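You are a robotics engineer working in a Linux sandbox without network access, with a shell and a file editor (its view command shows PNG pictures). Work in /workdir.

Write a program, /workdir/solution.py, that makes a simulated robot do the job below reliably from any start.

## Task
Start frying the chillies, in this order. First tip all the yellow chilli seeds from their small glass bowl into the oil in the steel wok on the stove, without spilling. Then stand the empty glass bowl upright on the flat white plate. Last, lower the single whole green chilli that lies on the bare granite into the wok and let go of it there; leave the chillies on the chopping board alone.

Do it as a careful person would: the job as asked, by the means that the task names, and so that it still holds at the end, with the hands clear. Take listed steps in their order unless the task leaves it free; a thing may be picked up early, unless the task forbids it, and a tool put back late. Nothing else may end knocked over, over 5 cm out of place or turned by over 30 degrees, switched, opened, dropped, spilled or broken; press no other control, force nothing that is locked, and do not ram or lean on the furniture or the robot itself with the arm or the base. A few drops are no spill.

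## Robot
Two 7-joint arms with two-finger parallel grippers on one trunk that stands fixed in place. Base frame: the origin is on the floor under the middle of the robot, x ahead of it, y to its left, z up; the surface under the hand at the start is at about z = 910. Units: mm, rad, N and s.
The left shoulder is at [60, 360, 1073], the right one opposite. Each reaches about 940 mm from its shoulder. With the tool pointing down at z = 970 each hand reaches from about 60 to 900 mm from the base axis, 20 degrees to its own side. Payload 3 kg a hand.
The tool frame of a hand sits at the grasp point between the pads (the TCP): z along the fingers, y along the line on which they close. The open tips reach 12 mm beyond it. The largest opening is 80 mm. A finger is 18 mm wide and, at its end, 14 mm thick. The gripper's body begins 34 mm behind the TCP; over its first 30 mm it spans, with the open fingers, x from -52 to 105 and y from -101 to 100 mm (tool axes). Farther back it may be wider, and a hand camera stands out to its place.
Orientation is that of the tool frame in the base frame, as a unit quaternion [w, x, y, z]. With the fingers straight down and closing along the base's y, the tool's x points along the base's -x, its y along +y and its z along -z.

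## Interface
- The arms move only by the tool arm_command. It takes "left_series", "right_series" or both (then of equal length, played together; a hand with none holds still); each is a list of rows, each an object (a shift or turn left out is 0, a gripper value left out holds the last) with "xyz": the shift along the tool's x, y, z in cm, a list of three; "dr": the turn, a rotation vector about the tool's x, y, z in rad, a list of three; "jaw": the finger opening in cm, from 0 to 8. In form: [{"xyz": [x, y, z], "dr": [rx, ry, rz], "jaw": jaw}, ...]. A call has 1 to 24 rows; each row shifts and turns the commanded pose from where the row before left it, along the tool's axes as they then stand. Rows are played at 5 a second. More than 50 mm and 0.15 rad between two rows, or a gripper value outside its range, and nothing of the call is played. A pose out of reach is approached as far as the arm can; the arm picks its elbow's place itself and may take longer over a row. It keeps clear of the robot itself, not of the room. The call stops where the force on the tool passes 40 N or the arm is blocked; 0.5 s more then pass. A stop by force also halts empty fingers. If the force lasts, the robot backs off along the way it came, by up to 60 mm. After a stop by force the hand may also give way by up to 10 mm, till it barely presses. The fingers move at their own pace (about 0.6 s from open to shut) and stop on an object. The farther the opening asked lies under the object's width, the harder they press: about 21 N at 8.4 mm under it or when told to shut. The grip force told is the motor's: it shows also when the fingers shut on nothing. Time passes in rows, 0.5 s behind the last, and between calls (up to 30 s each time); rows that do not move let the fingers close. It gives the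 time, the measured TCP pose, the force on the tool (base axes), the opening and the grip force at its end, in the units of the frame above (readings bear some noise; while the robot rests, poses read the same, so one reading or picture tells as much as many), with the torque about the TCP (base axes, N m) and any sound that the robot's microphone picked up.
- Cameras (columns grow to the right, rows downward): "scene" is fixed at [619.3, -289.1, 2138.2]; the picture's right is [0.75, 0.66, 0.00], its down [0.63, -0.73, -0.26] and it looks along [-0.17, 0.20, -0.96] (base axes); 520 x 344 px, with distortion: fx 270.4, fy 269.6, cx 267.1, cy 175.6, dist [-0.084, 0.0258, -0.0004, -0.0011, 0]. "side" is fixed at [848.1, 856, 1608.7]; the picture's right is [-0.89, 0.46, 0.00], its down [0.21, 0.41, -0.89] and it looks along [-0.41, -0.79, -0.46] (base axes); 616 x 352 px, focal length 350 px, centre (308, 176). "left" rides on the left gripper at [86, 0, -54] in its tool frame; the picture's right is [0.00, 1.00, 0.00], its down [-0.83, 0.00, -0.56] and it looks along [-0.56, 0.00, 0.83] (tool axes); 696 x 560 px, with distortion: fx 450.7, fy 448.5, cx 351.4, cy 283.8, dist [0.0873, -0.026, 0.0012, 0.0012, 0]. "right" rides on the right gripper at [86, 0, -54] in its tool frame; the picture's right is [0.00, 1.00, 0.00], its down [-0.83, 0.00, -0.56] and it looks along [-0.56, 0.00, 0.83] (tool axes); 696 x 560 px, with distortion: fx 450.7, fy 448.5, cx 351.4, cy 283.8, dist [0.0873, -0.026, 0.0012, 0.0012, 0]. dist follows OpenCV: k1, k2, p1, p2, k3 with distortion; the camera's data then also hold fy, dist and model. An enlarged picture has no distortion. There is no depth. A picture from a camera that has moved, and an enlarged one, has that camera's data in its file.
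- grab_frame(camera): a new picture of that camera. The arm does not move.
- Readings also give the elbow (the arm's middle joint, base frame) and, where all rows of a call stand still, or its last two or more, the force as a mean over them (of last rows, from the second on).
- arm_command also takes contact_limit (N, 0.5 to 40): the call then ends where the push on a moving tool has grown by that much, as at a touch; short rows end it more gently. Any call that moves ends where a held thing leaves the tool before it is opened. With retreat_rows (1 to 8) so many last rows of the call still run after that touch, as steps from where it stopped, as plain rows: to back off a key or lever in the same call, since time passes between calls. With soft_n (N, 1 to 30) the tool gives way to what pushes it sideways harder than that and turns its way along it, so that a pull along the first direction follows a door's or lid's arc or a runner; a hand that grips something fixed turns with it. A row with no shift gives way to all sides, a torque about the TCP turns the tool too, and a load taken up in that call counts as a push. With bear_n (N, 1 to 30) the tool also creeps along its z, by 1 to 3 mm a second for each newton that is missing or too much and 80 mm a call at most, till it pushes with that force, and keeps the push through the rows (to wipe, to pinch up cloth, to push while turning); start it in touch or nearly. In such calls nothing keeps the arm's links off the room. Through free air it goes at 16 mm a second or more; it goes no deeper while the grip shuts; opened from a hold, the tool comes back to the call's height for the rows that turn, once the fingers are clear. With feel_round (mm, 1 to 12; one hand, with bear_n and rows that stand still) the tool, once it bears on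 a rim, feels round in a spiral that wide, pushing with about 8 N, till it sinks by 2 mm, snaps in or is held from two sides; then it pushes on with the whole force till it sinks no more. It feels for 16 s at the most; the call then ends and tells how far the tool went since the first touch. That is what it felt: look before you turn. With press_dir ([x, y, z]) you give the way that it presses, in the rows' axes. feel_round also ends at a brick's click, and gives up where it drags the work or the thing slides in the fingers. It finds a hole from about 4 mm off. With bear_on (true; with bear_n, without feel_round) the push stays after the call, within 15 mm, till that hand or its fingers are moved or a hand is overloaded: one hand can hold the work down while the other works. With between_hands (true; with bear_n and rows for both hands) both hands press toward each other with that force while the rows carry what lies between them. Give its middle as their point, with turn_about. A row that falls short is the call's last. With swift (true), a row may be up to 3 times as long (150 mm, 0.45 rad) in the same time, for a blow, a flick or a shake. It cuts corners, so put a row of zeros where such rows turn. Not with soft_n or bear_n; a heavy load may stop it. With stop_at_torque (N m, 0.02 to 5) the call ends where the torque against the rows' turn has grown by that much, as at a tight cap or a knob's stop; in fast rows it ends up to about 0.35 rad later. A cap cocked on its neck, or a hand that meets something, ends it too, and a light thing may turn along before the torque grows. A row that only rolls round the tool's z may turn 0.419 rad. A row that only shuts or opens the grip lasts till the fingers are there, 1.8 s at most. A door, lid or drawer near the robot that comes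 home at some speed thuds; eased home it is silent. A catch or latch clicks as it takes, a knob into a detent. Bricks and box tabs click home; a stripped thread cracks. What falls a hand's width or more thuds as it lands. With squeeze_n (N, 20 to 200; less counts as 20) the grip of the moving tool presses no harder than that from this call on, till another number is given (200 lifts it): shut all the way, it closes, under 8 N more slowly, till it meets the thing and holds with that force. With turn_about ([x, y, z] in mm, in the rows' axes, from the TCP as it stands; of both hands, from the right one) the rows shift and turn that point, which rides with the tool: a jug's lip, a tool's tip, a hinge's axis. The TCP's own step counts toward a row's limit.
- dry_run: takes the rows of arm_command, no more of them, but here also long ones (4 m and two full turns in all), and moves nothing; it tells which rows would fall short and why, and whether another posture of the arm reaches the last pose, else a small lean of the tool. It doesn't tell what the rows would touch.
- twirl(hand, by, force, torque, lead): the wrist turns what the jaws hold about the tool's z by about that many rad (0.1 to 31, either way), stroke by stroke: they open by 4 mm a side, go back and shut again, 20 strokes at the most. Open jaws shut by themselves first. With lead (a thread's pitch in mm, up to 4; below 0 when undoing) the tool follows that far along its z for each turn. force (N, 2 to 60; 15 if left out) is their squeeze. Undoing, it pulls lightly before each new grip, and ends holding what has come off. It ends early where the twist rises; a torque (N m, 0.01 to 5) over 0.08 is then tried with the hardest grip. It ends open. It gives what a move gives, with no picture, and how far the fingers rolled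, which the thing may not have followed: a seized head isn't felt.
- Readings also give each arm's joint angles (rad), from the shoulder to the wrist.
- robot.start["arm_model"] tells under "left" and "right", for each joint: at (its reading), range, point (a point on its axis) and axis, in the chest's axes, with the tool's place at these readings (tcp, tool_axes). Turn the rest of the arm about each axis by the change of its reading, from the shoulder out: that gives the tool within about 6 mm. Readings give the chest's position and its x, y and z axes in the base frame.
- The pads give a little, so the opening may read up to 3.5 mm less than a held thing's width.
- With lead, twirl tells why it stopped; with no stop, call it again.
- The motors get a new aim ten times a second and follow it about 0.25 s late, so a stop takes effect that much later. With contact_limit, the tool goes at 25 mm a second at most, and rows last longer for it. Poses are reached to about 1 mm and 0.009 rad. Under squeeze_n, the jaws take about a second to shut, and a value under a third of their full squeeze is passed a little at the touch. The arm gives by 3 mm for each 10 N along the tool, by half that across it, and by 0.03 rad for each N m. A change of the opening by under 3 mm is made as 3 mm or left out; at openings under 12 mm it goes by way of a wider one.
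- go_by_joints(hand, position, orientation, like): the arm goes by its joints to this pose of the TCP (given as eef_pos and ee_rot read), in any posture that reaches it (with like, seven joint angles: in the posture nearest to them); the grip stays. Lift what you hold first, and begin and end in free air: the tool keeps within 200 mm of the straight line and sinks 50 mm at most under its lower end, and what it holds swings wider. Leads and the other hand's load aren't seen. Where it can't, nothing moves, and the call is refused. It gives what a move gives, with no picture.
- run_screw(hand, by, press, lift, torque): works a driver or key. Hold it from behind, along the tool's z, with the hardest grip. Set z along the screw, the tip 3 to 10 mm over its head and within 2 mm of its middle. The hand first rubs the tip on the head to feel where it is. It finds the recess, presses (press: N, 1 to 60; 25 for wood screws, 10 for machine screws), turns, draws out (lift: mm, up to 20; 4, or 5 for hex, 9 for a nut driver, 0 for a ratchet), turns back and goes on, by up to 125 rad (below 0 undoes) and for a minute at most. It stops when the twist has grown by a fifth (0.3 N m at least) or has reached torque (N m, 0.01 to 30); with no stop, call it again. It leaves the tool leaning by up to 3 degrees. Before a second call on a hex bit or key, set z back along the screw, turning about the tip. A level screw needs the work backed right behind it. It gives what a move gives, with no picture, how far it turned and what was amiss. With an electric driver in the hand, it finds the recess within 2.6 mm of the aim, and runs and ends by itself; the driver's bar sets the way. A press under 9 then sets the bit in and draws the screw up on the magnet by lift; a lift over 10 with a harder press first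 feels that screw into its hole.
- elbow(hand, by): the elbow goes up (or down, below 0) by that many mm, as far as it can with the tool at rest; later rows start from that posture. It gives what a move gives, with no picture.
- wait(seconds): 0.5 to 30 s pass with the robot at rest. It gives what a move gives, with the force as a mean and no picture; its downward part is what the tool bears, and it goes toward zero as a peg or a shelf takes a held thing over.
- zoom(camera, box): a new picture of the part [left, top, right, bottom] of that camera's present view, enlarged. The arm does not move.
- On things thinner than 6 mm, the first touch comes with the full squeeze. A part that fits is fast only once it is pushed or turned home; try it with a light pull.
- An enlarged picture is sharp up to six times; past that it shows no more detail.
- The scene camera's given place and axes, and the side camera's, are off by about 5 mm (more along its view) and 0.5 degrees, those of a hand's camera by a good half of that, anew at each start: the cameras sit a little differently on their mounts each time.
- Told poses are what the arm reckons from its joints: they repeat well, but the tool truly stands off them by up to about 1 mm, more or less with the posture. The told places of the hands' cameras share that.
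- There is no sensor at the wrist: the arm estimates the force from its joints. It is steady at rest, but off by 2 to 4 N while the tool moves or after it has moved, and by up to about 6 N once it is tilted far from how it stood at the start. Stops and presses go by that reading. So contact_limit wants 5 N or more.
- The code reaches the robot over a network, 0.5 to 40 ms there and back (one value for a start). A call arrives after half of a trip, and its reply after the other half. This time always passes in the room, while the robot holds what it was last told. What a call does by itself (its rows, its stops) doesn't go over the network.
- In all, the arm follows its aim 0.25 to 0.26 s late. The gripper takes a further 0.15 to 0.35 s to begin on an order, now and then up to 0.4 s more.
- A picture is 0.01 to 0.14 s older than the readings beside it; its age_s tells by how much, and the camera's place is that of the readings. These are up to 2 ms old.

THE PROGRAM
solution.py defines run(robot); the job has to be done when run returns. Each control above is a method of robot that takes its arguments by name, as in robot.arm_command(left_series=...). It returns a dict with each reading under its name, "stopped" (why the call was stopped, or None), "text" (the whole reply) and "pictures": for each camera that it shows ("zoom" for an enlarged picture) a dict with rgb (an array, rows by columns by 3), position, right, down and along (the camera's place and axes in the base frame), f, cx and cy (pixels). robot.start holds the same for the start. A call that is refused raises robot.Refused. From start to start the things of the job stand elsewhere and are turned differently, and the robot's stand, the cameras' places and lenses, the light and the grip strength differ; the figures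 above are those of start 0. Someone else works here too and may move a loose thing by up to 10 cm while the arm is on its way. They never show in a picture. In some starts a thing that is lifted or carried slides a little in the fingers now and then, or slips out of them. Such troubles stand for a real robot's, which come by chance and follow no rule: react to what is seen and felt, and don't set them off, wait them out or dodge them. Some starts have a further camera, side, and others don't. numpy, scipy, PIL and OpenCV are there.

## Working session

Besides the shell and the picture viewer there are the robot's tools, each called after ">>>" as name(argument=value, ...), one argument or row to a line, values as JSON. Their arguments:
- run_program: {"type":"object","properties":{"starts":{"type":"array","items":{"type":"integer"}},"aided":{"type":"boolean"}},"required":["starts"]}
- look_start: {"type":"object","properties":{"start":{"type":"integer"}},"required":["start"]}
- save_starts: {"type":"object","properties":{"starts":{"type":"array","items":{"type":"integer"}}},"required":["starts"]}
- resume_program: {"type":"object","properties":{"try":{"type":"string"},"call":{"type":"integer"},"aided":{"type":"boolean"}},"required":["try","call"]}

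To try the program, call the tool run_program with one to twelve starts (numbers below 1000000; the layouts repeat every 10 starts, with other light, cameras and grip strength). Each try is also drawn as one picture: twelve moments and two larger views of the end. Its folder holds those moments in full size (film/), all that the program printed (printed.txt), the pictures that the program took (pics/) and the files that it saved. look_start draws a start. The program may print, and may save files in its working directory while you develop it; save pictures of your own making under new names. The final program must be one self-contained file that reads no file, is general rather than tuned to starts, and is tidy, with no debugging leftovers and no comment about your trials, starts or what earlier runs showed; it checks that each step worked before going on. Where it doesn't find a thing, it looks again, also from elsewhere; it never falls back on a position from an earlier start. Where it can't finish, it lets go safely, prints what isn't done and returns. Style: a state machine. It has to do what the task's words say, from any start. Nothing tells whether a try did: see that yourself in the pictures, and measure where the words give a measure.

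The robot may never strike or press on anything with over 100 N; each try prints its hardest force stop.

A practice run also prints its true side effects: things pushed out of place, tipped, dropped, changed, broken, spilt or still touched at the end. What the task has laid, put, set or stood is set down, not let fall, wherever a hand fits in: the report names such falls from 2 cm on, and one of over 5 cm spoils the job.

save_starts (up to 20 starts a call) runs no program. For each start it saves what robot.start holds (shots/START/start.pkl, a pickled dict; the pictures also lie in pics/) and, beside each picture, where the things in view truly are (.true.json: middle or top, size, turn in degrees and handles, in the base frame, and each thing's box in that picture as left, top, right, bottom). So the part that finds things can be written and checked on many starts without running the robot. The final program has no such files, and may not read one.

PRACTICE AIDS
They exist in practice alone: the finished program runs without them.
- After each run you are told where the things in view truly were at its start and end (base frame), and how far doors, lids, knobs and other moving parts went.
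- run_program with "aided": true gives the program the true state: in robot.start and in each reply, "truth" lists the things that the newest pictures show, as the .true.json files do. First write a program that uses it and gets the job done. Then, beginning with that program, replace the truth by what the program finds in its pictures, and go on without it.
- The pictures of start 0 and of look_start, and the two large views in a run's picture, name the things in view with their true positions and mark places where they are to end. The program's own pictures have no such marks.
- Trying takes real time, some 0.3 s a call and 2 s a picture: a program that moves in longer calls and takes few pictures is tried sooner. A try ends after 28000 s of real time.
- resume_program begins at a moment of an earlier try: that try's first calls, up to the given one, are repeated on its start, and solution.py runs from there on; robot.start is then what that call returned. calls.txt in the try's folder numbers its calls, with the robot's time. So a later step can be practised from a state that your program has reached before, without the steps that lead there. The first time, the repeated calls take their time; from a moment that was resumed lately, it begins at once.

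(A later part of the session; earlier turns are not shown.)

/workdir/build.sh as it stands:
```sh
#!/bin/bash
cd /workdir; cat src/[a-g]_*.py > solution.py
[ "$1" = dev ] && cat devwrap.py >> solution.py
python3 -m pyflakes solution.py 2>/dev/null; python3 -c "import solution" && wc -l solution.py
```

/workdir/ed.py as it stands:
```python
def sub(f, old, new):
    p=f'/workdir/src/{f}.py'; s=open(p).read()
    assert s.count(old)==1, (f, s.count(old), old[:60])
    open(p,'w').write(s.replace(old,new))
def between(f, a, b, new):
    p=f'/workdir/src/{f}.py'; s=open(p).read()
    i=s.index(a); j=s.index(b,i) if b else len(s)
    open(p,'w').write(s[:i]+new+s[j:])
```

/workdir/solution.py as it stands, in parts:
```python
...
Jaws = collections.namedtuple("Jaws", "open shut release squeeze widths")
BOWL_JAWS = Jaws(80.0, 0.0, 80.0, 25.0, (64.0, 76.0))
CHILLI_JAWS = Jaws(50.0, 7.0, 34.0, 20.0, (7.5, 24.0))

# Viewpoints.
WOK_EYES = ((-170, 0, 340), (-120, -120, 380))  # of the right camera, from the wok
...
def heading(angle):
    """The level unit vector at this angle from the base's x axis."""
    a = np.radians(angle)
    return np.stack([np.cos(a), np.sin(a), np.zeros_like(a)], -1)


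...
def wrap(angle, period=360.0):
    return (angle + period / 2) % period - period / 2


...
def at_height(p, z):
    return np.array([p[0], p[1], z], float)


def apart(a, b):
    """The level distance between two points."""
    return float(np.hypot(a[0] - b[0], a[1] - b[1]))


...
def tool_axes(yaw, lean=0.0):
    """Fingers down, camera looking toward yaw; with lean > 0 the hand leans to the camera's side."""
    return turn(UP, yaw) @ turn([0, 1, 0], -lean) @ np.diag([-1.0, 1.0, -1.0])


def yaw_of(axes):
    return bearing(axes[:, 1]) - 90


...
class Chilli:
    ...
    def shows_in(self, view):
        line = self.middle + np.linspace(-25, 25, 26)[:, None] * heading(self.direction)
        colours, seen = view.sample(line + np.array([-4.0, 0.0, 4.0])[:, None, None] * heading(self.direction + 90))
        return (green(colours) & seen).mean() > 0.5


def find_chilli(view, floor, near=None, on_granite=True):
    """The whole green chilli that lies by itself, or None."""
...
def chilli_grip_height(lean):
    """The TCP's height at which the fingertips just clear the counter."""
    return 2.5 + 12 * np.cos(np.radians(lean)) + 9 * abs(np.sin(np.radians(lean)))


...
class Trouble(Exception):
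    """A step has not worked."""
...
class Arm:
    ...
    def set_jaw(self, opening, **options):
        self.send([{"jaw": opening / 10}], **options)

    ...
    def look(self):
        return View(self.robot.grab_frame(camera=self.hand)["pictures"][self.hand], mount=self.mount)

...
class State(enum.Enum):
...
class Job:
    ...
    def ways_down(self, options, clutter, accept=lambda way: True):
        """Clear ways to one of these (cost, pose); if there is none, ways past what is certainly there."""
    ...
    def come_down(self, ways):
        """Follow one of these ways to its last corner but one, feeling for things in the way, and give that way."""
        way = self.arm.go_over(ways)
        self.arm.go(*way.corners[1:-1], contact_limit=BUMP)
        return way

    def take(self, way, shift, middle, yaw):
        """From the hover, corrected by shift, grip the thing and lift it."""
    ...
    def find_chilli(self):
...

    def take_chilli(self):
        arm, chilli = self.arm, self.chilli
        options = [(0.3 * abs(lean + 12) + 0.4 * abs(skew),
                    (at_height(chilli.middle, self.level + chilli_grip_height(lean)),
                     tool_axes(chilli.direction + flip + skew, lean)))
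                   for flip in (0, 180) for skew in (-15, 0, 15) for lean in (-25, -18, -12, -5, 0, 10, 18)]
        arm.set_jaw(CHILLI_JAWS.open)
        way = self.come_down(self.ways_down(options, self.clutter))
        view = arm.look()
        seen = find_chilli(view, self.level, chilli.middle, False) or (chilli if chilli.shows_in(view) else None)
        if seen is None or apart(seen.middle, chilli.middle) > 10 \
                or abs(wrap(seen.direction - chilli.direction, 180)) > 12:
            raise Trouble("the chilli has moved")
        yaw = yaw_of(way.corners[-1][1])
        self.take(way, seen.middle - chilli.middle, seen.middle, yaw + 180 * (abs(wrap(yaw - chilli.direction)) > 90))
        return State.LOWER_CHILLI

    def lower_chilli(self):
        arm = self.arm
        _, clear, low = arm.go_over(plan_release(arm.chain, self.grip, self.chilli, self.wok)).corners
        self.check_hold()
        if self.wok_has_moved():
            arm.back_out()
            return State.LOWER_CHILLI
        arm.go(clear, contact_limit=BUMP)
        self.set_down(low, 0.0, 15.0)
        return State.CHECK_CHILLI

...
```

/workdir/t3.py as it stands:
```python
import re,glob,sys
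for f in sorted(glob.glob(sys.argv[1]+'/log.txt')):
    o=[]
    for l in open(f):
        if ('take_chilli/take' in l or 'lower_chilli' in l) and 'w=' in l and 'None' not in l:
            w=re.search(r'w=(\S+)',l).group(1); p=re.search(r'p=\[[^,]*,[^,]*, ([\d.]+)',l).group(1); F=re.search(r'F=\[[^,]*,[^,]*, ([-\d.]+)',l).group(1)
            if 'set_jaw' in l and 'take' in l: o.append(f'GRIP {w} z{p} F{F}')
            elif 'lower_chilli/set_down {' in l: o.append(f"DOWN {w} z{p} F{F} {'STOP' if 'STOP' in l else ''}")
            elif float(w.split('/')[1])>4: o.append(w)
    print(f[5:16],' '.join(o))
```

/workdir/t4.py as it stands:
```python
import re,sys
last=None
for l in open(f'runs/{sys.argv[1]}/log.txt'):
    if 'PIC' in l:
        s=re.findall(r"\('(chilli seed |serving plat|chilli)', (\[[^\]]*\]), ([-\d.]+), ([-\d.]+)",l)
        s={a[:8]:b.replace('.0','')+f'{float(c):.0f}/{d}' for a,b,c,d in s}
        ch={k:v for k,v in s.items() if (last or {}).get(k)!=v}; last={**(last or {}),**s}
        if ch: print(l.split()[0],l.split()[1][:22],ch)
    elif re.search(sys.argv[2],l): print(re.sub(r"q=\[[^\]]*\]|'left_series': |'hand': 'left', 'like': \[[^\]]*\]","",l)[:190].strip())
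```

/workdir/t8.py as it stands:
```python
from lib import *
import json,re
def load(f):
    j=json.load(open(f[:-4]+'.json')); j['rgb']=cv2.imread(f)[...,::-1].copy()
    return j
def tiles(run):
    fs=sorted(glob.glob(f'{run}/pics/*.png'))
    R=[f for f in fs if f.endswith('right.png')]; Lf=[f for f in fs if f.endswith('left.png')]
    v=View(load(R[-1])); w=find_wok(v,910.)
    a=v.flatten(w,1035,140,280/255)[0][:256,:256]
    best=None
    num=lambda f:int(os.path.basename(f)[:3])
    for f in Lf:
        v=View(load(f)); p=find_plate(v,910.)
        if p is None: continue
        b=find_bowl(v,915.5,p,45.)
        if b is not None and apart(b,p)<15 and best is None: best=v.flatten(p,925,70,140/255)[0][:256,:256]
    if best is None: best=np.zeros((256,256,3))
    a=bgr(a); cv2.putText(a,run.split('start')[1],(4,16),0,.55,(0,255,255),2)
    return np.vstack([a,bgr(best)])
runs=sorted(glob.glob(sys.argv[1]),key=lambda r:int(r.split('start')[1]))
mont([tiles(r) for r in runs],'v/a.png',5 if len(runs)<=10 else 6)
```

```bash
cd /workdir && cat > e3.py <<'E'
from ed import *
between('g_job','    def take_chilli','    def lower_chilli','''    def take_chilli(self):
        arm, chilli = self.arm, self.chilli
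        along = heading(chilli.direction)
        options = [(0.3 * abs(lean + 12) + 0.03 * skew ** 2 + 1.2 * abs(offset),
                    (at_height(chilli.middle + offset * along, self.level + chilli_grip_height(lean)),
                     tool_axes(chilli.direction + flip + skew, lean)))
                   for flip, skew, lean, offset in itertools.product((0, 180), *CHILLI_GRIPS)]
        arm.set_jaw(CHILLI_JAWS.open)
        way = self.come_down(self.ways_down(options, self.clutter))
        view = arm.look()
        seen = find_chilli(view, self.level, chilli.middle, False) or (chilli if chilli.shows_in(view) else None)
        if seen is None or apart(seen.middle, chilli.middle) > 10 \\
                or abs(wrap(seen.direction - chilli.direction, 180)) > 12:
            raise Trouble("the chilli has moved")
        # The closing fingers turn the chilli about the grip, into line with the hand.
        place, axes = way.corners[-1]
        yaw = chilli.direction + wrap(yaw_of(axes) - chilli.direction, 180)
        middle = seen.middle + (place - chilli.middle) @ along * (along - heading(yaw))
        self.take(way, seen.middle - chilli.middle, middle, yaw)
        return State.LOWER_CHILLI

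''')
sub('a_head','''CHILLI_JAWS = Jaws(50.0, 7.0, 34.0, 20.0, (7.5, 24.0))
''','''CHILLI_JAWS = Jaws(50.0, 7.0, 34.0, 20.0, (7.5, 24.0))
CHILLI_GRIPS = ((-30, -15, 0, 15, 30), (-25, -18, -12, -5, 0, 10, 18), (-20, 0, 20))    # skews, leans, offsets
''')
E
python3 e3.py && ./build.sh dev && cat >> solution.py <<'E'


_run2 = run
def run(robot):
    global CHILLI_GRIPS
    k = int(robot.start["left_eef_pos"][0] * 10) % 4
    plate = [t for t in robot.start["truth"] if t["name"] == "steel kadai"]
    import json
    CHILLI_GRIPS = ([(-30,), (30,)][k % 2], CHILLI_GRIPS[1], [(-20,), (20,)][k // 2])
    print("forced", CHILLI_GRIPS)
    _run2(robot)
E
python3 - <<'E'
import pickle
print({s:int(pickle.load(open(f'/workdir/shots/{s}/start.pkl','rb'))['left_eef_pos'][0]*10)%4 for s in range(20)})
E
```

```text
1433 solution.py
{0: 3, 1: 1, 2: 0, 3: 2, 4: 3, 5: 2, 6: 0, 7: 0, 8: 2, 9: 2, 10: 2, 11: 3, 12: 1, 13: 1, 14: 2, 15: 0, 16: 3, 17: 3, 18: 1, 19: 3}
```

>>> run_program(
  starts=[19,18,6,8],
  aided=true,
)

```text
start 19: the program ran to its end; ended at 249 s after 103 calls; force stops 0; side effects: none; picture: runs/019_start19/film.png
truly, at the start (base frame, mm): chilli seed bowl middle [693.0, 56.0, 929.0], turned 167.0 degrees; steel kadai middle [622.0, -160.0, 1076.0], turned -89.0 degrees; serving plate middle [428.0, 372.0, 920.0], turned 125.0 degrees; chilli middle [492.0, 136.0, 920.0], turned -88.0 degrees; steel skimmer middle [558.0, -215.0, 1103.0], turned -142.0 degrees; pan support middle [622.0, -160.0, 1012.0], turned -43.0 degrees; front left burner knob middle [472.0, -172.0, 954.0], turned to 0.0 degrees (shut 0.0, open 170.0); back left burner knob middle [472.0, -305.0, 954.0], turned to 0.0 degrees (shut 0.0, open 170.0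); igniter button middle [490.0, -107.0, 951.0], slid to -0.0 (shut 0.0, open 6.0)
truly, at the end (base frame, mm): chilli seed bowl middle [424.0, 374.0, 935.0], turned 77.0 degrees; steel kadai middle [622.0, -160.0, 1076.0], turned -89.0 degrees; serving plate middle [428.0, 372.0, 920.0], turned 125.0 degrees; chilli middle [658.0, -183.0, 1046.0], turned 133.0 degrees; steel skimmer middle [558.0, -216.0, 1103.0], turned -142.0 degrees; igniter button middle [490.0, -107.0, 951.0], slid to -0.0 (shut 0.0, open 6.0); pan support middle [622.0, -160.0, 1012.0], turned -43.0 degrees; front left burner knob middle [472.0, -172.0, 954.0], turned to 0.0 degrees (shut 0.0, open 170.0); back left burner knob middle [472.0, -305.0, 954.0], turned to 0.0 degrees (shut 0.0, open 170.0)
truly, parts that move: front left burner knob turns from 0 (shut) to 170 (open) degrees: 0 at the start, 0 to 0 on the way, 0 at the end; back left burner knob turns from 0 (shut) to 170 (open) degrees: 0 at the start, 0 to 0 on the way, 0 at the end; igniter button slides from 0 (shut) to 6 (open) mm: -0 at the start, -0 to -0 on the way, -0 at the end; back right burner knob turns from 0 (shut) to 170 (open) degrees: 0 at the start, 0 to 0 on the way, 0 at the end; top drawer unit drawer slides from 0 (shut) to 475 (open) mm: 0 at the start, 0 to 0 on the way, 0 at the end; second drawer unit drawer slides from 0 (shut) to 475 (open) mm: 0 at the start, 0 to 0 on the way, 0 at the end
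forced ((30,), (-25, -18, -12, -5, 0, 10, 18), (20,))
All done.

start 18: the program ran to its end; ended at 233 s after 103 calls; force stops 0; side effects: none; picture: runs/019_start18/film.png
truly, at the start (base frame, mm): chilli seed bowl middle [626.0, 64.0, 929.0], turned -139.0 degrees; steel kadai middle [672.0, -160.0, 1076.0], turned -89.0 degrees; serving plate middle [494.0, 396.0, 920.0], turned -139.0 degrees; chilli middle [486.0, 137.0, 920.0], turned 139.0 degrees
truly, at the end (base frame, mm): chilli seed bowl middle [496.0, 396.0, 935.0], turned 11.0 degrees; steel kadai middle [672.0, -160.0, 1076.0], turned -89.0 degrees; serving plate middle [494.0, 396.0, 920.0], turned -139.0 degrees; chilli middle [655.0, -139.0, 1044.0], turned 9.0 degrees; steel skimmer middle [607.0, -215.0, 1103.0], turned -142.0 degrees; igniter button middle [540.0, -107.0, 951.0], slid to -0.0 (shut 0.0, open 6.0); front left burner knob middle [522.0, -172.0, 954.0], turned to 0.0 degrees (shut 0.0, open 170.0); large burner head middle [672.0, -160.0, 1008.0], turned -15.0 degrees; pan support middle [672.0, -160.0, 1012.0], turned -43.0 degrees; back left burner knob middle [522.0, -305.0, 954.0], turned to 0.0 degrees (shut 0.0, open 170.0)
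truly, parts that move: front left burner knob turns from 0 (shut) to 170 (open) degrees: 0 at the start, 0 to 0 on the way, 0 at the end; igniter button slides from 0 (shut) to 6 (open) mm: -0 at the start, -0 to -0 on the way, -0 at the end; back left burner knob turns from 0 (shut) to 170 (open) degrees: 0 at the start, 0 to 0 on the way, 0 at the end; top drawer unit drawer slides from 0 (shut) to 475 (open) mm: 0 at the start, 0 to 0 on the way, 0 at the end; back right burner knob turns from 0 (shut) to 170 (open) degrees: 0 at the start, 0 to 0 on the way, 0 at the end; second drawer unit drawer slides from 0 (shut) to 475 (open) mm: 0 at the start, 0 to 0 on the way, 0 at the end
forced ((30,), (-25, -18, -12, -5, 0, 10, 18), (-20,))
All done.

start 6: the program ran to its end; ended at 304 s after 129 calls; force stops 0; side effects: none; picture: runs/019_start6/film.png
truly, at the start (base frame, mm): chilli seed bowl middle [678.0, 77.0, 929.0], turned 14.0 degrees; steel kadai middle [622.0, -160.0, 1076.0], turned -89.0 degrees; serving plate middle [472.0, 420.0, 920.0], turned -180.0 degrees; chilli middle [396.0, 164.0, 920.0], turned 172.0 degrees
truly, at the end (base frame, mm): chilli seed bowl middle [473.0, 420.0, 935.0], turned -83.0 degrees; steel kadai middle [622.0, -160.0, 1076.0], turned -89.0 degrees; serving plate middle [472.0, 420.0, 920.0], turned -180.0 degrees; chilli middle [650.0, -156.0, 1044.0], turned -50.0 degrees; steel skimmer middle [557.0, -215.0, 1103.0], turned -141.0 degrees; igniter button middle [490.0, -107.0, 951.0], slid to -0.0 (shut 0.0, open 6.0); pan support middle [622.0, -160.0, 1012.0], turned -43.0 degrees; front left burner knob middle [472.0, -172.0, 954.0], turned to 0.0 degrees (shut 0.0, open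 170.0); back left burner knob middle [472.0, -305.0, 954.0], turned to 0.0 degrees (shut 0.0, open 170.0)
truly, parts that move: front left burner knob turns from 0 (shut) to 170 (open) degrees: 0 at the start, 0 to 0 on the way, 0 at the end; igniter button slides from 0 (shut) to 6 (open) mm: -0 at the start, -0 to -0 on the way, -0 at the end; back left burner knob turns from 0 (shut) to 170 (open) degrees: 0 at the start, 0 to 0 on the way, 0 at the end; back right burner knob turns from 0 (shut) to 170 (open) degrees: 0 at the start, 0 to 0 on the way, 0 at the end; top drawer unit drawer slides from 0 (shut) to 475 (open) mm: 0 at the start, 0 to 0 on the way, 0 at the end; second drawer unit drawer slides from 0 (shut) to 475 (open) mm: 0 at the start, 0 to 0 on the way, 0 at the end
forced ((-30,), (-25, -18, -12, -5, 0, 10, 18), (-20,))
TAKE_BOWL: stopped in row 8 (left hand): the held thing left the tool; the commanded pose is now the measured one
The thing has been dropped, and seeds may have been spilt.
All done.

start 8: the program ran to its end; ended at 238 s after 103 calls; force stops 0; side effects: none; picture: runs/019_start8/film.png
truly, at the start (base frame, mm): chilli seed bowl middle [626.0, 64.0, 929.0], turned -139.0 degrees; steel kadai middle [672.0, -160.0, 1076.0], turned -89.0 degrees; serving plate middle [494.0, 396.0, 920.0], turned -139.0 degrees; chilli middle [486.0, 137.0, 920.0], turned 139.0 degrees; steel skimmer middle [608.0, -215.0, 1103.0], turned -142.0 degrees
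truly, at the end (base frame, mm): chilli seed bowl middle [496.0, 398.0, 935.0], turned 130.0 degrees; steel kadai middle [672.0, -160.0, 1076.0], turned -89.0 degrees; serving plate middle [494.0, 396.0, 920.0], turned -139.0 degrees; chilli middle [712.0, -145.0, 1041.0], turned -13.0 degrees; steel skimmer middle [608.0, -216.0, 1103.0], turned -143.0 degrees; igniter button middle [540.0, -107.0, 951.0], slid to -0.0 (shut 0.0, open 6.0); front left burner knob middle [522.0, -172.0, 954.0], turned to 0.0 degrees (shut 0.0, open 170.0); large burner head middle [672.0, -160.0, 1008.0], turned -15.0 degrees; pan support middle [672.0, -160.0, 1012.0], turned -43.0 degrees; back left burner knob middle [522.0, -305.0, 954.0], turned to 0.0 degrees (shut 0.0, open 170.0)
truly, parts that move: front left burner knob turns from 0 (shut) to 170 (open) degrees: 0 at the start, 0 to 0 on the way, 0 at the end; igniter button slides from 0 (shut) to 6 (open) mm: -0 at the start, -0 to -0 on the way, -0 at the end; back left burner knob turns from 0 (shut) to 170 (open) degrees: 0 at the start, 0 to 0 on the way, 0 at the end; top drawer unit drawer slides from 0 (shut) to 475 (open) mm: 0 at the start, 0 to 0 on the way, 0 at the end; back right burner knob turns from 0 (shut) to 170 (open) degrees: 0 at the start, 0 to 0 on the way, 0 at the end; second drawer unit drawer slides from 0 (shut) to 475 (open) mm: 0 at the start, 0 to 0 on the way, 0 at the end
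forced ((-30,), (-25, -18, -12, -5, 0, 10, 18), (20,))
All done.
```

```bash
cd /workdir && grep -l "left the tool" runs/*/printed.txt; ls -d runs/*_start6 runs/*start21 runs/*start9; python3 t3.py 'runs/019_*' | cut -c1-220; python3 t4.py 019_start6 'take_bowl/take|recover' | head -30; cat runs/019_start6/printed.txt
```

```text
runs/007_start7/printed.txt
runs/009_start6/printed.txt
runs/015_start21/printed.txt
runs/019_start6/printed.txt
runs/005_start9
runs/007_start6
runs/007_start9
runs/008_start6
runs/008_start9
runs/009_start6
runs/009_start9
runs/015_start21
runs/019_start6
019_start18 GRIP 16.2/16.5 z924.0 F0.2 16.2/17.0 16.2/16.3 16.2/16.7 16.2/16.5 16.2/16.9 DOWN 16.2/16.2 z1053.1 F0.4 
019_start19 GRIP 9.1/17.1 z926.2 F1.3 9.1/16.7 9.1/16.6 9.1/16.5 8.4/14.7 8.4/15.1 DOWN 8.4/15.5 z1056.1 F1.9 
019_start6/ GRIP 11.1/12.9 z925.3 F1.1 11.1/12.4 11.1/12.5 11.1/12.7 10.4/10.6 10.2/10.3 DOWN 10.4/10.4 z1054.4 F0.9 
019_start8/ GRIP 10.4/10.1 z925.5 F0.0 10.4/9.0 10.4/9.9 10.4/9.1 10.2/9.2 10.2/9.0 DOWN 9.4/7.1 z1054.1 F4.6 
2 find_wok/look {'chilli s': '[678, 77, 929]14/0', 'serving ': '[472, 420, 920]-180/0', 'chilli': '[396, 164, 920]172/0'}
42 t=87.9 take_bowl/take/go/move {3, 'contact_limit': 6.0} p=[677.8, 75.6, 940.5] F=[-1.3, 0.7, 0.8] w=80.1/0.0
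43 t=89.5 take_bowl/take/set_jaw {1, 'squeeze_n': 25.0} p=[677.9, 75.8, 940.3] F=[-1.5, 0.6, 0.9] w=70.6/27.4
44 t=91.7 take_bowl/take/back_out/move {22} p=[678.1, 100.5, 1023.2] F=[-0.4, 0.4, 0.1] w=0.0/18.4  STOP stopped in row 8 (left hand): the held thing left the tool; the commanded pose is now
45 t=93.2 recover/wait {'seconds': 1.0} p=[678.2, 100.4, 1023.4] F=[-0.2, 0.3, -0.3] w=0.0/21.1
46 t=94.5 recover/set_jaw {1} p=[678.2, 100.3, 1023.4] F=[-0.3, 0.4, -0.2] w=79.9/0.1
47 t=98.9 recover/back_out/move {19} p=[565.0, 168.9, 1238.0] F=[0.6, -0.1, -1.6] w=79.9/0.1
49 find_bowl/search_views {'chilli s': '[668, 76, 929]7/0'}
68 t=148.6 take_bowl/take/go/move {3, 'contact_limit': 6.0} p=[667.6, 74.4, 940.9] F=[-0.6, 1.6, 0.1] w=79.9/0.1
69 t=150.0 take_bowl/take/set_jaw {1, 'squeeze_n': 25.0} p=[667.8, 74.5, 940.8] F=[-0.4, 1.7, 0.0] w=71.2/26.9
70 t=154.9 take_bowl/take/back_out/move {22} p=[609.9, 193.2, 1177.5] F=[0.5, -0.8, -0.3] w=71.1/27.7
71 t=156.4 take_bowl/take/back_out/move {5} p=[576.2, 203.1, 1239.4] F=[-0.7, 0.0, -1.2] w=71.1/26.8
74 pour/wok_has_moved/loo {'chilli s': '[490, -21, 1223]-105/0'}
75 pour/look {'chilli s': '[490, -21, 1224]-105/0'}
83 pour/look {'chilli s': '[490, -20, 1224]-106/1'}
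86 stand_bowl/plate_views {'chilli s': '[429, 405, 1319]96/25'}
90 stand_bowl/look {'chilli s': '[473, 420, 1060]-82/0'}
96 check_bowl/plate_views {'chilli s': '[473, 420, 935]-83/0'}
123 lower_chilli/wok_has_m {'chilli': '[429, 13, 1228]-24/73'}
129 check_chilli/look {'chilli': '[650, -156, 1044]-50/148'}
forced ((-30,), (-25, -18, -12, -5, 0, 10, 18), (-20,))
TAKE_BOWL: stopped in row 8 (left hand): the held thing left the tool; the commanded pose is now the measured one
The thing has been dropped, and seeds may have been spilt.
All done.
```

```bash
cd /workdir && ./build.sh && awk 'length>120{print FNR": "length}' solution.py; grep -c -E "truth|pickle|_Spy" solution.py; cp solution.py v/solution_v2.py; md5sum solution.py
```

```text
1397 solution.py
0
e9a96ce5058e81845a6b112578196ba7  solution.py
```

>>> run_program(
  starts=[20310,31421,42532,53643,64754,75865,86976,97087,108198,219209,330313,441427],
  aided=false,
)

```text
start 20310: the program ran to its end; ended at 259 s after 103 calls; force stops 0; side effects: none; picture: runs/020_start20310/film.png
truly, at the start (base frame, mm): chilli seed bowl middle [531.0, 147.0, 929.0], turned -128.0 degrees; steel kadai middle [622.0, -210.0, 1076.0], turned -89.0 degrees; serving plate middle [427.0, 370.0, 920.0], turned 91.0 degrees; chilli middle [391.0, 106.0, 920.0], turned -5.0 degrees; steel skimmer middle [558.0, -265.0, 1103.0], turned -142.0 degrees; large burner head middle [622.0, -210.0, 1008.0], turned -15.0 degrees; pan support middle [622.0, -210.0, 1012.0], turned -43.0 degrees; igniter button middle [490.0, -157.0, 951.0], slid to -0.0 (shut 0.0, open 6.0); front left burner knob middle [472.0, -222.0, 954.0], turned to 0.0 degrees (shut 0.0, open 170.0)
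truly, at the end (base frame, mm): chilli seed bowl middle [424.0, 371.0, 935.0], turned 53.0 degrees; steel kadai middle [622.0, -210.0, 1076.0], turned -89.0 degrees; serving plate middle [427.0, 370.0, 920.0], turned 91.0 degrees; chilli middle [603.0, -174.0, 1045.0], turned 137.0 degrees; steel skimmer middle [557.0, -265.0, 1103.0], turned -142.0 degrees; igniter button middle [490.0, -157.0, 951.0], slid to -0.0 (shut 0.0, open 6.0); large burner head middle [622.0, -210.0, 1008.0], turned -15.0 degrees; pan support middle [622.0, -210.0, 1012.0], turned -43.0 degrees; front left burner knob middle [472.0, -222.0, 954.0], turned to 0.0 degrees (shut 0.0, open 170.0); back left burner knob middle [472.0, -355.0, 954.0], turned to 0.0 degrees (shut 0.0, open 170.0)
truly, parts that move: igniter button slides from 0 (shut) to 6 (open) mm: -0 at the start, -0 to -0 on the way, -0 at the end; front left burner knob turns from 0 (shut) to 170 (open) degrees: 0 at the start, 0 to 0 on the way, 0 at the end; top drawer unit drawer slides from 0 (shut) to 475 (open) mm: 0 at the start, 0 to 0 on the way, 0 at the end; back left burner knob turns from 0 (shut) to 170 (open) degrees: 0 at the start, 0 to 0 on the way, 0 at the end; back right burner knob turns from 0 (shut) to 170 (open) degrees: 0 at the start, 0 to 0 on the way, 0 at the end; second drawer unit drawer slides from 0 (shut) to 475 (open) mm: 0 at the start, 0 to 0 on the way, 0 at the end
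All done.

start 31421: the program ran to its end; ended at 259 s after 105 calls; force stops 0; side effects: none; picture: runs/020_start31421/film.png
truly, at the start (base frame, mm): chilli seed bowl middle [742.0, 58.0, 929.0], turned 90.0 degrees; steel kadai middle [622.0, -210.0, 1076.0], turned -89.0 degrees; serving plate middle [475.0, 362.0, 920.0], turned -158.0 degrees; chilli middle [409.0, 152.0, 920.0], turned 103.0 degrees; steel skimmer middle [558.0, -265.0, 1103.0], turned -142.0 degrees; pan support middle [622.0, -210.0, 1012.0], turned -43.0 degrees; front left burner knob middle [472.0, -222.0, 954.0], turned to 0.0 degrees (shut 0.0, open 170.0)
truly, at the end (base frame, mm): chilli seed bowl middle [477.0, 361.0, 935.0], turned 146.0 degrees; steel kadai middle [622.0, -210.0, 1076.0], turned -89.0 degrees; serving plate middle [475.0, 362.0, 920.0], turned -158.0 degrees; chilli middle [663.0, -200.0, 1041.0], turned -21.0 degrees; steel skimmer middle [557.0, -265.0, 1103.0], turned -142.0 degrees; igniter button middle [490.0, -157.0, 951.0], slid to -0.0 (shut 0.0, open 6.0); pan support middle [622.0, -210.0, 1012.0], turned -43.0 degrees; front left burner knob middle [472.0, -222.0, 954.0], turned to 0.0 degrees (shut 0.0, open 170.0); back left burner knob middle [472.0, -355.0, 954.0], turned to 0.0 degrees (shut 0.0, open 170.0)
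truly, parts that move: front left burner knob turns from 0 (shut) to 170 (open) degrees: 0 at the start, 0 to 0 on the way, 0 at the end; igniter button slides from 0 (shut) to 6 (open) mm: -0 at the start, -0 to -0 on the way, -0 at the end; back left burner knob turns from 0 (shut) to 170 (open) degrees: 0 at the start, 0 to 0 on the way, 0 at the end; back right burner knob turns from 0 (shut) to 170 (open) degrees: 0 at the start, 0 to 0 on the way, 0 at the end; top drawer unit drawer slides from 0 (shut) to 475 (open) mm: 0 at the start, 0 to 0 on the way, 0 at the end; second drawer unit drawer slides from 0 (shut) to 475 (open) mm: 0 at the start, 0 to 0 on the way, 0 at the end
All done.

start 42532: the program ran to its end; ended at 262 s after 104 calls; force stops 0; side effects: none; picture: runs/020_start42532/film.png
truly, at the start (base frame, mm): chilli seed bowl middle [678.0, 162.0, 929.0], turned 43.0 degrees; steel kadai middle [672.0, -210.0, 1076.0], turned -89.0 degrees; serving plate middle [449.0, 485.0, 920.0], turned -22.0 degrees; chilli middle [365.0, 266.0, 920.0], turned -72.0 degrees
truly, at the end (base frame, mm): chilli seed bowl middle [453.0, 484.0, 935.0], turned -121.0 degrees; steel kadai middle [672.0, -210.0, 1076.0], turned -89.0 degrees; serving plate middle [449.0, 485.0, 920.0], turned -22.0 degrees; chilli middle [659.0, -153.0, 1042.0], turned -17.0 degrees; igniter button middle [540.0, -157.0, 951.0], slid to -0.0 (shut 0.0, open 6.0); steel skimmer middle [607.0, -265.0, 1103.0], turned -141.0 degrees; front left burner knob middle [522.0, -222.0, 954.0], turned to 0.0 degrees (shut 0.0, open 170.0); pan support middle [672.0, -210.0, 1012.0], turned -43.0 degrees
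truly, parts that move: front left burner knob turns from 0 (shut) to 170 (open) degrees: 0 at the start, 0 to 0 on the way, 0 at the end; igniter button slides from 0 (shut) to 6 (open) mm: -0 at the start, -0 to -0 on the way, -0 at the end; top drawer unit drawer slides from 0 (shut) to 475 (open) mm: 0 at the start, 0 to 0 on the way, 0 at the end; back left burner knob turns from 0 (shut) to 170 (open) degrees: 0 at the start, 0 to 0 on the way, 0 at the end; back right burner knob turns from 0 (shut) to 170 (open) degrees: 0 at the start, 0 to 0 on the way, 0 at the end; second drawer unit drawer slides from 0 (shut) to 475 (open) mm: 0 at the start, 0 to 0 on the way, 0 at the end
All done.

start 53643: the program ran to its end; ended at 265 s after 103 calls; force stops 0; side effects: none; picture: runs/020_start53643/film.png
truly, at the start (base frame, mm): chilli seed bowl middle [801.0, 54.0, 929.0], turned -63.0 degrees; steel kadai middle [622.0, -210.0, 1076.0], turned -89.0 degrees; serving plate middle [366.0, 382.0, 920.0], turned -2.0 degrees; chilli middle [402.0, 198.0, 920.0], turned 63.0 degrees; steel skimmer middle [558.0, -265.0, 1103.0], turned -142.0 degrees
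truly, at the end (base frame, mm): chilli seed bowl middle [364.0, 383.0, 935.0], turned 157.0 degrees; steel kadai middle [622.0, -210.0, 1076.0], turned -89.0 degrees; serving plate middle [366.0, 382.0, 920.0], turned -2.0 degrees; chilli middle [599.0, -177.0, 1046.0], turned 137.0 degrees; steel skimmer middle [558.0, -265.0, 1103.0], turned -142.0 degrees; igniter button middle [490.0, -157.0, 951.0], slid to -0.0 (shut 0.0, open 6.0); front left burner knob middle [472.0, -222.0, 954.0], turned to 0.0 degrees (shut 0.0, open 170.0); pan support middle [622.0, -210.0, 1012.0], turned -43.0 degrees; back left burner knob middle [472.0, -355.0, 954.0], turned to 0.0 degrees (shut 0.0, open 170.0)
truly, parts that move: front left burner knob turns from 0 (shut) to 170 (open) degrees: 0 at the start, 0 to 0 on the way, 0 at the end; igniter button slides from 0 (shut) to 6 (open) mm: -0 at the start, -0 to -0 on the way, -0 at the end; back left burner knob turns from 0 (shut) to 170 (open) degrees: 0 at the start, 0 to 0 on the way, 0 at the end; back right burner knob turns from 0 (shut) to 170 (open) degrees: 0 at the start, 0 to 0 on the way, 0 at the end; top drawer unit drawer slides from 0 (shut) to 475 (open) mm: 0 at the start, 0 to 0 on the way, 0 at the end; second drawer unit drawer slides from 0 (shut) to 475 (open) mm: 0 at the start, 0 to 0 on the way, 0 at the end
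All done.

start 64754: the program ran to its end; ended at 256 s after 103 calls; force stops 0; side effects: none; picture: runs/020_start64754/film.png
truly, at the start (base frame, mm): chilli seed bowl middle [518.0, 190.0, 929.0], turned 104.0 degrees; steel kadai middle [622.0, -210.0, 1076.0], turned -89.0 degrees; serving plate middle [349.0, 431.0, 920.0], turned 94.0 degrees; chilli middle [345.0, 62.0, 920.0], turned -7.0 degrees; steel skimmer middle [558.0, -265.0, 1103.0], turned -142.0 degrees
truly, at the end (base frame, mm): chilli seed bowl middle [349.0, 433.0, 935.0], turned -62.0 degrees; steel kadai middle [622.0, -210.0, 1076.0], turned -89.0 degrees; serving plate middle [349.0, 431.0, 920.0], turned 93.0 degrees; chilli middle [603.0, -171.0, 1045.0], turned 141.0 degrees; steel skimmer middle [558.0, -265.0, 1103.0], turned -142.0 degrees; igniter button middle [490.0, -157.0, 951.0], slid to -0.0 (shut 0.0, open 6.0); large burner head middle [622.0, -210.0, 1008.0], turned -15.0 degrees; front left burner knob middle [472.0, -222.0, 954.0], turned to 0.0 degrees (shut 0.0, open 170.0); pan support middle [622.0, -210.0, 1012.0], turned -43.0 degrees; back left burner knob middle [472.0, -355.0, 954.0], turned to 0.0 degrees (shut 0.0, open 170.0)
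truly, parts that move: front left burner knob turns from 0 (shut) to 170 (open) degrees: 0 at the start, 0 to 0 on the way, 0 at the end; igniter button slides from 0 (shut) to 6 (open) mm: -0 at the start, -0 to -0 on the way, -0 at the end; top drawer unit drawer slides from 0 (shut) to 475 (open) mm: 0 at the start, 0 to 0 on the way, 0 at the end; second drawer unit drawer slides from 0 (shut) to 475 (open) mm: 0 at the start, 0 to 0 on the way, 0 at the end; back left burner knob turns from 0 (shut) to 170 (open) degrees: 0 at the start, 0 to 0 on the way, 0 at the end; back right burner knob turns from 0 (shut) to 170 (open) degrees: 0 at the start, 0 to 0 on the way, 0 at the end
All done.

start 75865: the program ran to its end; ended at 260 s after 104 calls; force stops 0; side effects: none; picture: runs/020_start75865/film.png
truly, at the start (base frame, mm): chilli seed bowl middle [529.0, 128.0, 929.0], turned -65.0 degrees; steel kadai middle [622.0, -160.0, 1076.0], turned -89.0 degrees; serving plate middle [372.0, 390.0, 920.0], turned 76.0 degrees; chilli middle [303.0, 148.0, 920.0], turned 112.0 degrees
truly, at the end (base frame, mm): chilli seed bowl middle [371.0, 391.0, 935.0], turned 115.0 degrees; steel kadai middle [622.0, -160.0, 1076.0], turned -89.0 degrees; serving plate middle [372.0, 390.0, 920.0], turned 76.0 degrees; chilli middle [668.0, -164.0, 1043.0], turned -43.0 degrees; steel skimmer middle [557.0, -215.0, 1103.0], turned -142.0 degrees; igniter button middle [490.0, -107.0, 951.0], slid to -0.0 (shut 0.0, open 6.0); large burner head middle [622.0, -160.0, 1008.0], turned -15.0 degrees; pan support middle [622.0, -160.0, 1012.0], turned -43.0 degrees; front left burner knob middle [472.0, -172.0, 954.0], turned to 0.0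 degrees (shut 0.0, open 170.0); back left burner knob middle [472.0, -305.0, 954.0], turned to 0.0 degrees (shut 0.0, open 170.0)
truly, parts that move: front left burner knob turns from 0 (shut) to 170 (open) degrees: 0 at the start, 0 to 0 on the way, 0 at the end; igniter button slides from 0 (shut) to 6 (open) mm: -0 at the start, -0 to -0 on the way, -0 at the end; back left burner knob turns from 0 (shut) to 170 (open) degrees: 0 at the start, 0 to 0 on the way, 0 at the end; top drawer unit drawer slides from 0 (shut) to 475 (open) mm: 0 at the start, 0 to 0 on the way, 0 at the end; second drawer unit drawer slides from 0 (shut) to 475 (open) mm: 0 at the start, 0 to 0 on the way, 0 at the end; back right burner knob turns from 0 (shut) to 170 (open) degrees: 0 at the start, 0 to 0 on the way, 0 at the end
All done.

start 86976: the program ran to its end; ended at 258 s after 103 calls; force stops 0; side effects: none; picture: runs/020_start86976/film.png
truly, at the start (base frame, mm): chilli seed bowl middle [678.0, 77.0, 929.0], turned 14.0 degrees; steel kadai middle [622.0, -160.0, 1076.0], turned -89.0 degrees; serving plate middle [472.0, 420.0, 920.0], turned -180.0 degrees; chilli middle [396.0, 164.0, 920.0], turned 172.0 degrees; steel skimmer middle [558.0, -215.0, 1103.0], turned -142.0 degrees; pan support middle [622.0, -160.0, 1012.0], turned -43.0 degrees; front left burner knob middle [472.0, -172.0, 954.0], turned to 0.0 degrees (shut 0.0, open 170.0); igniter button middle [490.0, -107.0, 951.0], slid to -0.0 (shut 0.0, open 6.0)
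truly, at the end (base frame, mm): chilli seed bowl middle [471.0, 419.0, 935.0], turned -76.0 degrees; steel kadai middle [622.0, -160.0, 1076.0], turned -89.0 degrees; serving plate middle [472.0, 420.0, 920.0], turned -180.0 degrees; chilli middle [672.0, -172.0, 1043.0], turned -51.0 degrees; steel skimmer middle [558.0, -216.0, 1103.0], turned -142.0 degrees; igniter button middle [490.0, -107.0, 951.0], slid to -0.0 (shut 0.0, open 6.0); pan support middle [622.0, -160.0, 1012.0], turned -43.0 degrees; front left burner knob middle [472.0, -172.0, 954.0], turned to 0.0 degrees (shut 0.0, open 170.0); back left burner knob middle [472.0, -305.0, 954.0], turned to 0.0 degrees (shut 0.0, open 170.0)
truly, parts that move: front left burner knob turns from 0 (shut) to 170 (open) degrees: 0 at the start, 0 to 0 on the way, 0 at the end; igniter button slides from 0 (shut) to 6 (open) mm: -0 at the start, -0 to -0 on the way, -0 at the end; back left burner knob turns from 0 (shut) to 170 (open) degrees: 0 at the start, 0 to 0 on the way, 0 at the end; back right burner knob turns from 0 (shut) to 170 (open) degrees: 0 at the start, 0 to 0 on the way, 0 at the end; top drawer unit drawer slides from 0 (shut) to 475 (open) mm: 0 at the start, 0 to 0 on the way, 0 at the end; second drawer unit drawer slides from 0 (shut) to 475 (open) mm: 0 at the start, 0 to 0 on the way, 0 at the end
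All done.

start 97087: the program ran to its end; ended at 254 s after 103 calls; force stops 0; side effects: none; picture: runs/020_start97087/film.png
truly, at the start (base frame, mm): chilli seed bowl middle [629.0, 88.0, 929.0], turned -49.0 degrees; steel kadai middle [622.0, -210.0, 1076.0], turned -89.0 degrees; serving plate middle [378.0, 446.0, 920.0], turned 103.0 degrees; chilli middle [290.0, 158.0, 920.0], turned 75.0 degrees; steel skimmer middle [558.0, -265.0, 1103.0], turned -142.0 degrees
truly, at the end (base frame, mm): chilli seed bowl middle [381.0, 448.0, 935.0], turned -104.0 degrees; steel kadai middle [622.0, -210.0, 1076.0], turned -89.0 degrees; serving plate middle [378.0, 446.0, 920.0], turned 103.0 degrees; chilli middle [665.0, -196.0, 1041.0], turned -30.0 degrees; steel skimmer middle [557.0, -266.0, 1103.0], turned -142.0 degrees; igniter button middle [490.0, -157.0, 951.0], slid to -0.0 (shut 0.0, open 6.0); pan support middle [622.0, -210.0, 1012.0], turned -43.0 degrees; front left burner knob middle [472.0, -222.0, 954.0], turned to 0.0 degrees (shut 0.0, open 170.0); back left burner knob middle [472.0, -355.0, 954.0], turned to 0.0 degrees (shut 0.0, open 170.0)
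truly, parts that move: front left burner knob turns from 0 (shut) to 170 (open) degrees: 0 at the start, 0 to 0 on the way, 0 at the end; igniter button slides from 0 (shut) to 6 (open) mm: -0 at the start, -0 to -0 on the way, -0 at the end; back left burner knob turns from 0 (shut) to 170 (open) degrees: 0 at the start, 0 to 0 on the way, 0 at the end; top drawer unit drawer slides from 0 (shut) to 475 (open) mm: 0 at the start, 0 to 0 on the way, 0 at the end; back right burner knob turns from 0 (shut) to 170 (open) degrees: 0 at the start, 0 to 0 on the way, 0 at the end; second drawer unit drawer slides from 0 (shut) to 475 (open) mm: 0 at the start, 0 to 0 on the way, 0 at the end
All done.

start 108198: the program ran to its end; ended at 253 s after 103 calls; force stops 0; side effects: none; picture: runs/020_start108198/film.png
truly, at the start (base frame, mm): chilli seed bowl middle [626.0, 64.0, 929.0], turned -139.0 degrees; steel kadai middle [672.0, -160.0, 1076.0], turned -89.0 degrees; serving plate middle [494.0, 396.0, 920.0], turned -139.0 degrees; chilli middle [486.0, 137.0, 920.0], turned 139.0 degrees
truly, at the end (base frame, mm): chilli seed bowl middle [493.0, 396.0, 935.0], turned 131.0 degrees; steel kadai middle [672.0, -160.0, 1076.0], turned -89.0 degrees; serving plate middle [494.0, 396.0, 920.0], turned -139.0 degrees; chilli middle [718.0, -147.0, 1042.0], turned -27.0 degrees; steel skimmer middle [608.0, -216.0, 1103.0], turned -142.0 degrees; igniter button middle [540.0, -107.0, 951.0], slid to -0.0 (shut 0.0, open 6.0); front left burner knob middle [522.0, -172.0, 954.0], turned to 0.0 degrees (shut 0.0, open 170.0); large burner head middle [672.0, -160.0, 1008.0], turned -15.0 degrees; pan support middle [672.0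, -160.0, 1012.0], turned -43.0 degrees; back left burner knob middle [522.0, -305.0, 954.0], turned to 0.0 degrees (shut 0.0, open 170.0)
truly, parts that move: front left burner knob turns from 0 (shut) to 170 (open) degrees: 0 at the start, 0 to 0 on the way, 0 at the end; igniter button slides from 0 (shut) to 6 (open) mm: -0 at the start, -0 to -0 on the way, -0 at the end; back left burner knob turns from 0 (shut) to 170 (open) degrees: 0 at the start, 0 to 0 on the way, 0 at the end; top drawer unit drawer slides from 0 (shut) to 475 (open) mm: 0 at the start, 0 to 0 on the way, 0 at the end; back right burner knob turns from 0 (shut) to 170 (open) degrees: 0 at the start, 0 to 0 on the way, 0 at the end; second drawer unit drawer slides from 0 (shut) to 475 (open) mm: 0 at the start, 0 to 0 on the way, 0 at the end
All done.

start 219209: the program ran to its end; ended at 249 s after 102 calls; force stops 0; side effects: none; picture: runs/020_start219209/film.png
truly, at the start (base frame, mm): chilli seed bowl middle [693.0, 56.0, 929.0], turned 167.0 degrees; steel kadai middle [622.0, -160.0, 1076.0], turned -89.0 degrees; serving plate middle [428.0, 372.0, 920.0], turned 125.0 degrees; chilli middle [492.0, 136.0, 920.0], turned -88.0 degrees
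truly, at the end (base frame, mm): chilli seed bowl middle [429.0, 372.0, 935.0], turned 76.0 degrees; steel kadai middle [622.0, -160.0, 1076.0], turned -89.0 degrees; serving plate middle [428.0, 372.0, 920.0], turned 125.0 degrees; chilli middle [599.0, -128.0, 1046.0], turned 136.0 degrees; steel skimmer middle [557.0, -215.0, 1103.0], turned -142.0 degrees; igniter button middle [490.0, -107.0, 951.0], slid to -0.0 (shut 0.0, open 6.0); pan support middle [622.0, -160.0, 1012.0], turned -43.0 degrees; front left burner knob middle [472.0, -172.0, 954.0], turned to 0.0 degrees (shut 0.0, open 170.0); back left burner knob middle [472.0, -305.0, 954.0], turned to 0.0 degrees (shut 0.0, open 170.0)
truly, parts that move: front left burner knob turns from 0 (shut) to 170 (open) degrees: 0 at the start, 0 to 0 on the way, 0 at the end; igniter button slides from 0 (shut) to 6 (open) mm: -0 at the start, -0 to -0 on the way, -0 at the end; back left burner knob turns from 0 (shut) to 170 (open) degrees: 0 at the start, 0 to 0 on the way, 0 at the end; back right burner knob turns from 0 (shut) to 170 (open) degrees: 0 at the start, 0 to 0 on the way, 0 at the end; top drawer unit drawer slides from 0 (shut) to 475 (open) mm: 0 at the start, 0 to 0 on the way, 0 at the end; second drawer unit drawer slides from 0 (shut) to 475 (open) mm: 0 at the start, 0 to 0 on the way, 0 at the end
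All done.

start 330313: the program ran to its end; ended at 462 s after 182 calls; force stops 0; side effects: none; picture: runs/020_start330313/film.png
truly, at the start (base frame, mm): chilli seed bowl middle [801.0, 54.0, 929.0], turned -63.0 degrees; steel kadai middle [622.0, -210.0, 1076.0], turned -89.0 degrees; serving plate middle [366.0, 382.0, 920.0], turned -2.0 degrees; chilli middle [402.0, 198.0, 920.0], turned 63.0 degrees
truly, at the end (base frame, mm): chilli seed bowl middle [364.0, 385.0, 935.0], turned -127.0 degrees; steel kadai middle [622.0, -210.0, 1076.0], turned -89.0 degrees; serving plate middle [366.0, 382.0, 920.0], turned -2.0 degrees; chilli middle [599.0, -170.0, 1046.0], turned 139.0 degrees; steel skimmer middle [558.0, -265.0, 1103.0], turned -142.0 degrees; igniter button middle [490.0, -157.0, 951.0], slid to -0.0 (shut 0.0, open 6.0); large burner head middle [622.0, -210.0, 1008.0], turned -15.0 degrees; pan support middle [622.0, -210.0, 1012.0], turned -43.0 degrees; front left burner knob middle [472.0, -222.0, 954.0], turned to 0.0 degrees (shut 0.0, open 170.0); back left burner knob middle [472.0, -355.0, 954.0], turned to 0.0 degrees (shut 0.0, open 170.0)
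truly, parts that move: front left burner knob turns from 0 (shut) to 170 (open) degrees: 0 at the start, 0 to 0 on the way, 0 at the end; igniter button slides from 0 (shut) to 6 (open) mm: -0 at the start, -0 to -0 on the way, -0 at the end; back left burner knob turns from 0 (shut) to 170 (open) degrees: 0 at the start, 0 to 0 on the way, 0 at the end; back right burner knob turns from 0 (shut) to 170 (open) degrees: 0 at the start, 0 to 0 on the way, 0 at the end; top drawer unit drawer slides from 0 (shut) to 475 (open) mm: 0 at the start, 0 to 0 on the way, 0 at the end; second drawer unit drawer slides from 0 (shut) to 475 (open) mm: 0 at the start, 0 to 0 on the way, 0 at the end
TAKE_BOWL: stopped in row 4 (left hand): the held thing left the tool; the commanded pose is now the measured one
The thing has been dropped, and seeds may have been spilt.
TAKE_BOWL: stopped in row 8 (left hand): the held thing left the tool; the commanded pose is now the measured one
The thing has been dropped, and seeds may have been spilt.
TAKE_BOWL: stopped in row 5 (left hand): the held thing left the tool; the commanded pose is now the measured one
The thing has been dropped, and seeds may have been spilt.
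All done.

start 441427: the program ran to its end; ended at 251 s after 102 calls; force stops 0; side effects: none; picture: runs/020_start441427/film.png
truly, at the start (base frame, mm): chilli seed bowl middle [629.0, 88.0, 929.0], turned -49.0 degrees; steel kadai middle [622.0, -210.0, 1076.0], turned -89.0 degrees; serving plate middle [378.0, 446.0, 920.0], turned 103.0 degrees; chilli middle [290.0, 158.0, 920.0], turned 75.0 degrees
truly, at the end (base frame, mm): chilli seed bowl middle [379.0, 446.0, 935.0], turned -92.0 degrees; steel kadai middle [622.0, -210.0, 1076.0], turned -89.0 degrees; serving plate middle [378.0, 446.0, 920.0], turned 103.0 degrees; chilli middle [662.0, -206.0, 1042.0], turned -19.0 degrees; steel skimmer middle [559.0, -268.0, 1104.0], turned -143.0 degrees; igniter button middle [490.0, -157.0, 951.0], slid to -0.0 (shut 0.0, open 6.0); large burner head middle [622.0, -210.0, 1008.0], turned -15.0 degrees; pan support middle [622.0, -210.0, 1012.0], turned -43.0 degrees; front left burner knob middle [472.0, -222.0, 954.0], turned to 0.0 degrees (shut 0.0, open 170.0); back left burner knob middle [472.0, -355.0, 954.0], turned to 0.0 degrees (shut 0.0, open 170.0)
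truly, parts that move: front left burner knob turns from 0 (shut) to 170 (open) degrees: 0 at the start, 0 to 0 on the way, 0 at the end; igniter button slides from 0 (shut) to 6 (open) mm: -0 at the start, -0 to -0 on the way, -0 at the end; back left burner knob turns from 0 (shut) to 170 (open) degrees: 0 at the start, 0 to 0 on the way, 0 at the end; top drawer unit drawer slides from 0 (shut) to 475 (open) mm: 0 at the start, 0 to 0 on the way, 0 at the end; back right burner knob turns from 0 (shut) to 170 (open) degrees: 0 at the start, 0 to 0 on the way, 0 at the end; second drawer unit drawer slides from 0 (shut) to 475 (open) mm: 0 at the start, 0 to 0 on the way, 0 at the end
All done.
```

```bash
cd /workdir && python3 t8.py 'runs/020_*' && python3 -c "
import cv2; a=cv2.imread('v/a.png'); cv2.imwrite('v/a.png',cv2.resize(a,None,fx=.8,fy=.8,interpolation=cv2.INTER_AREA))"
```

```text
(no output)
```

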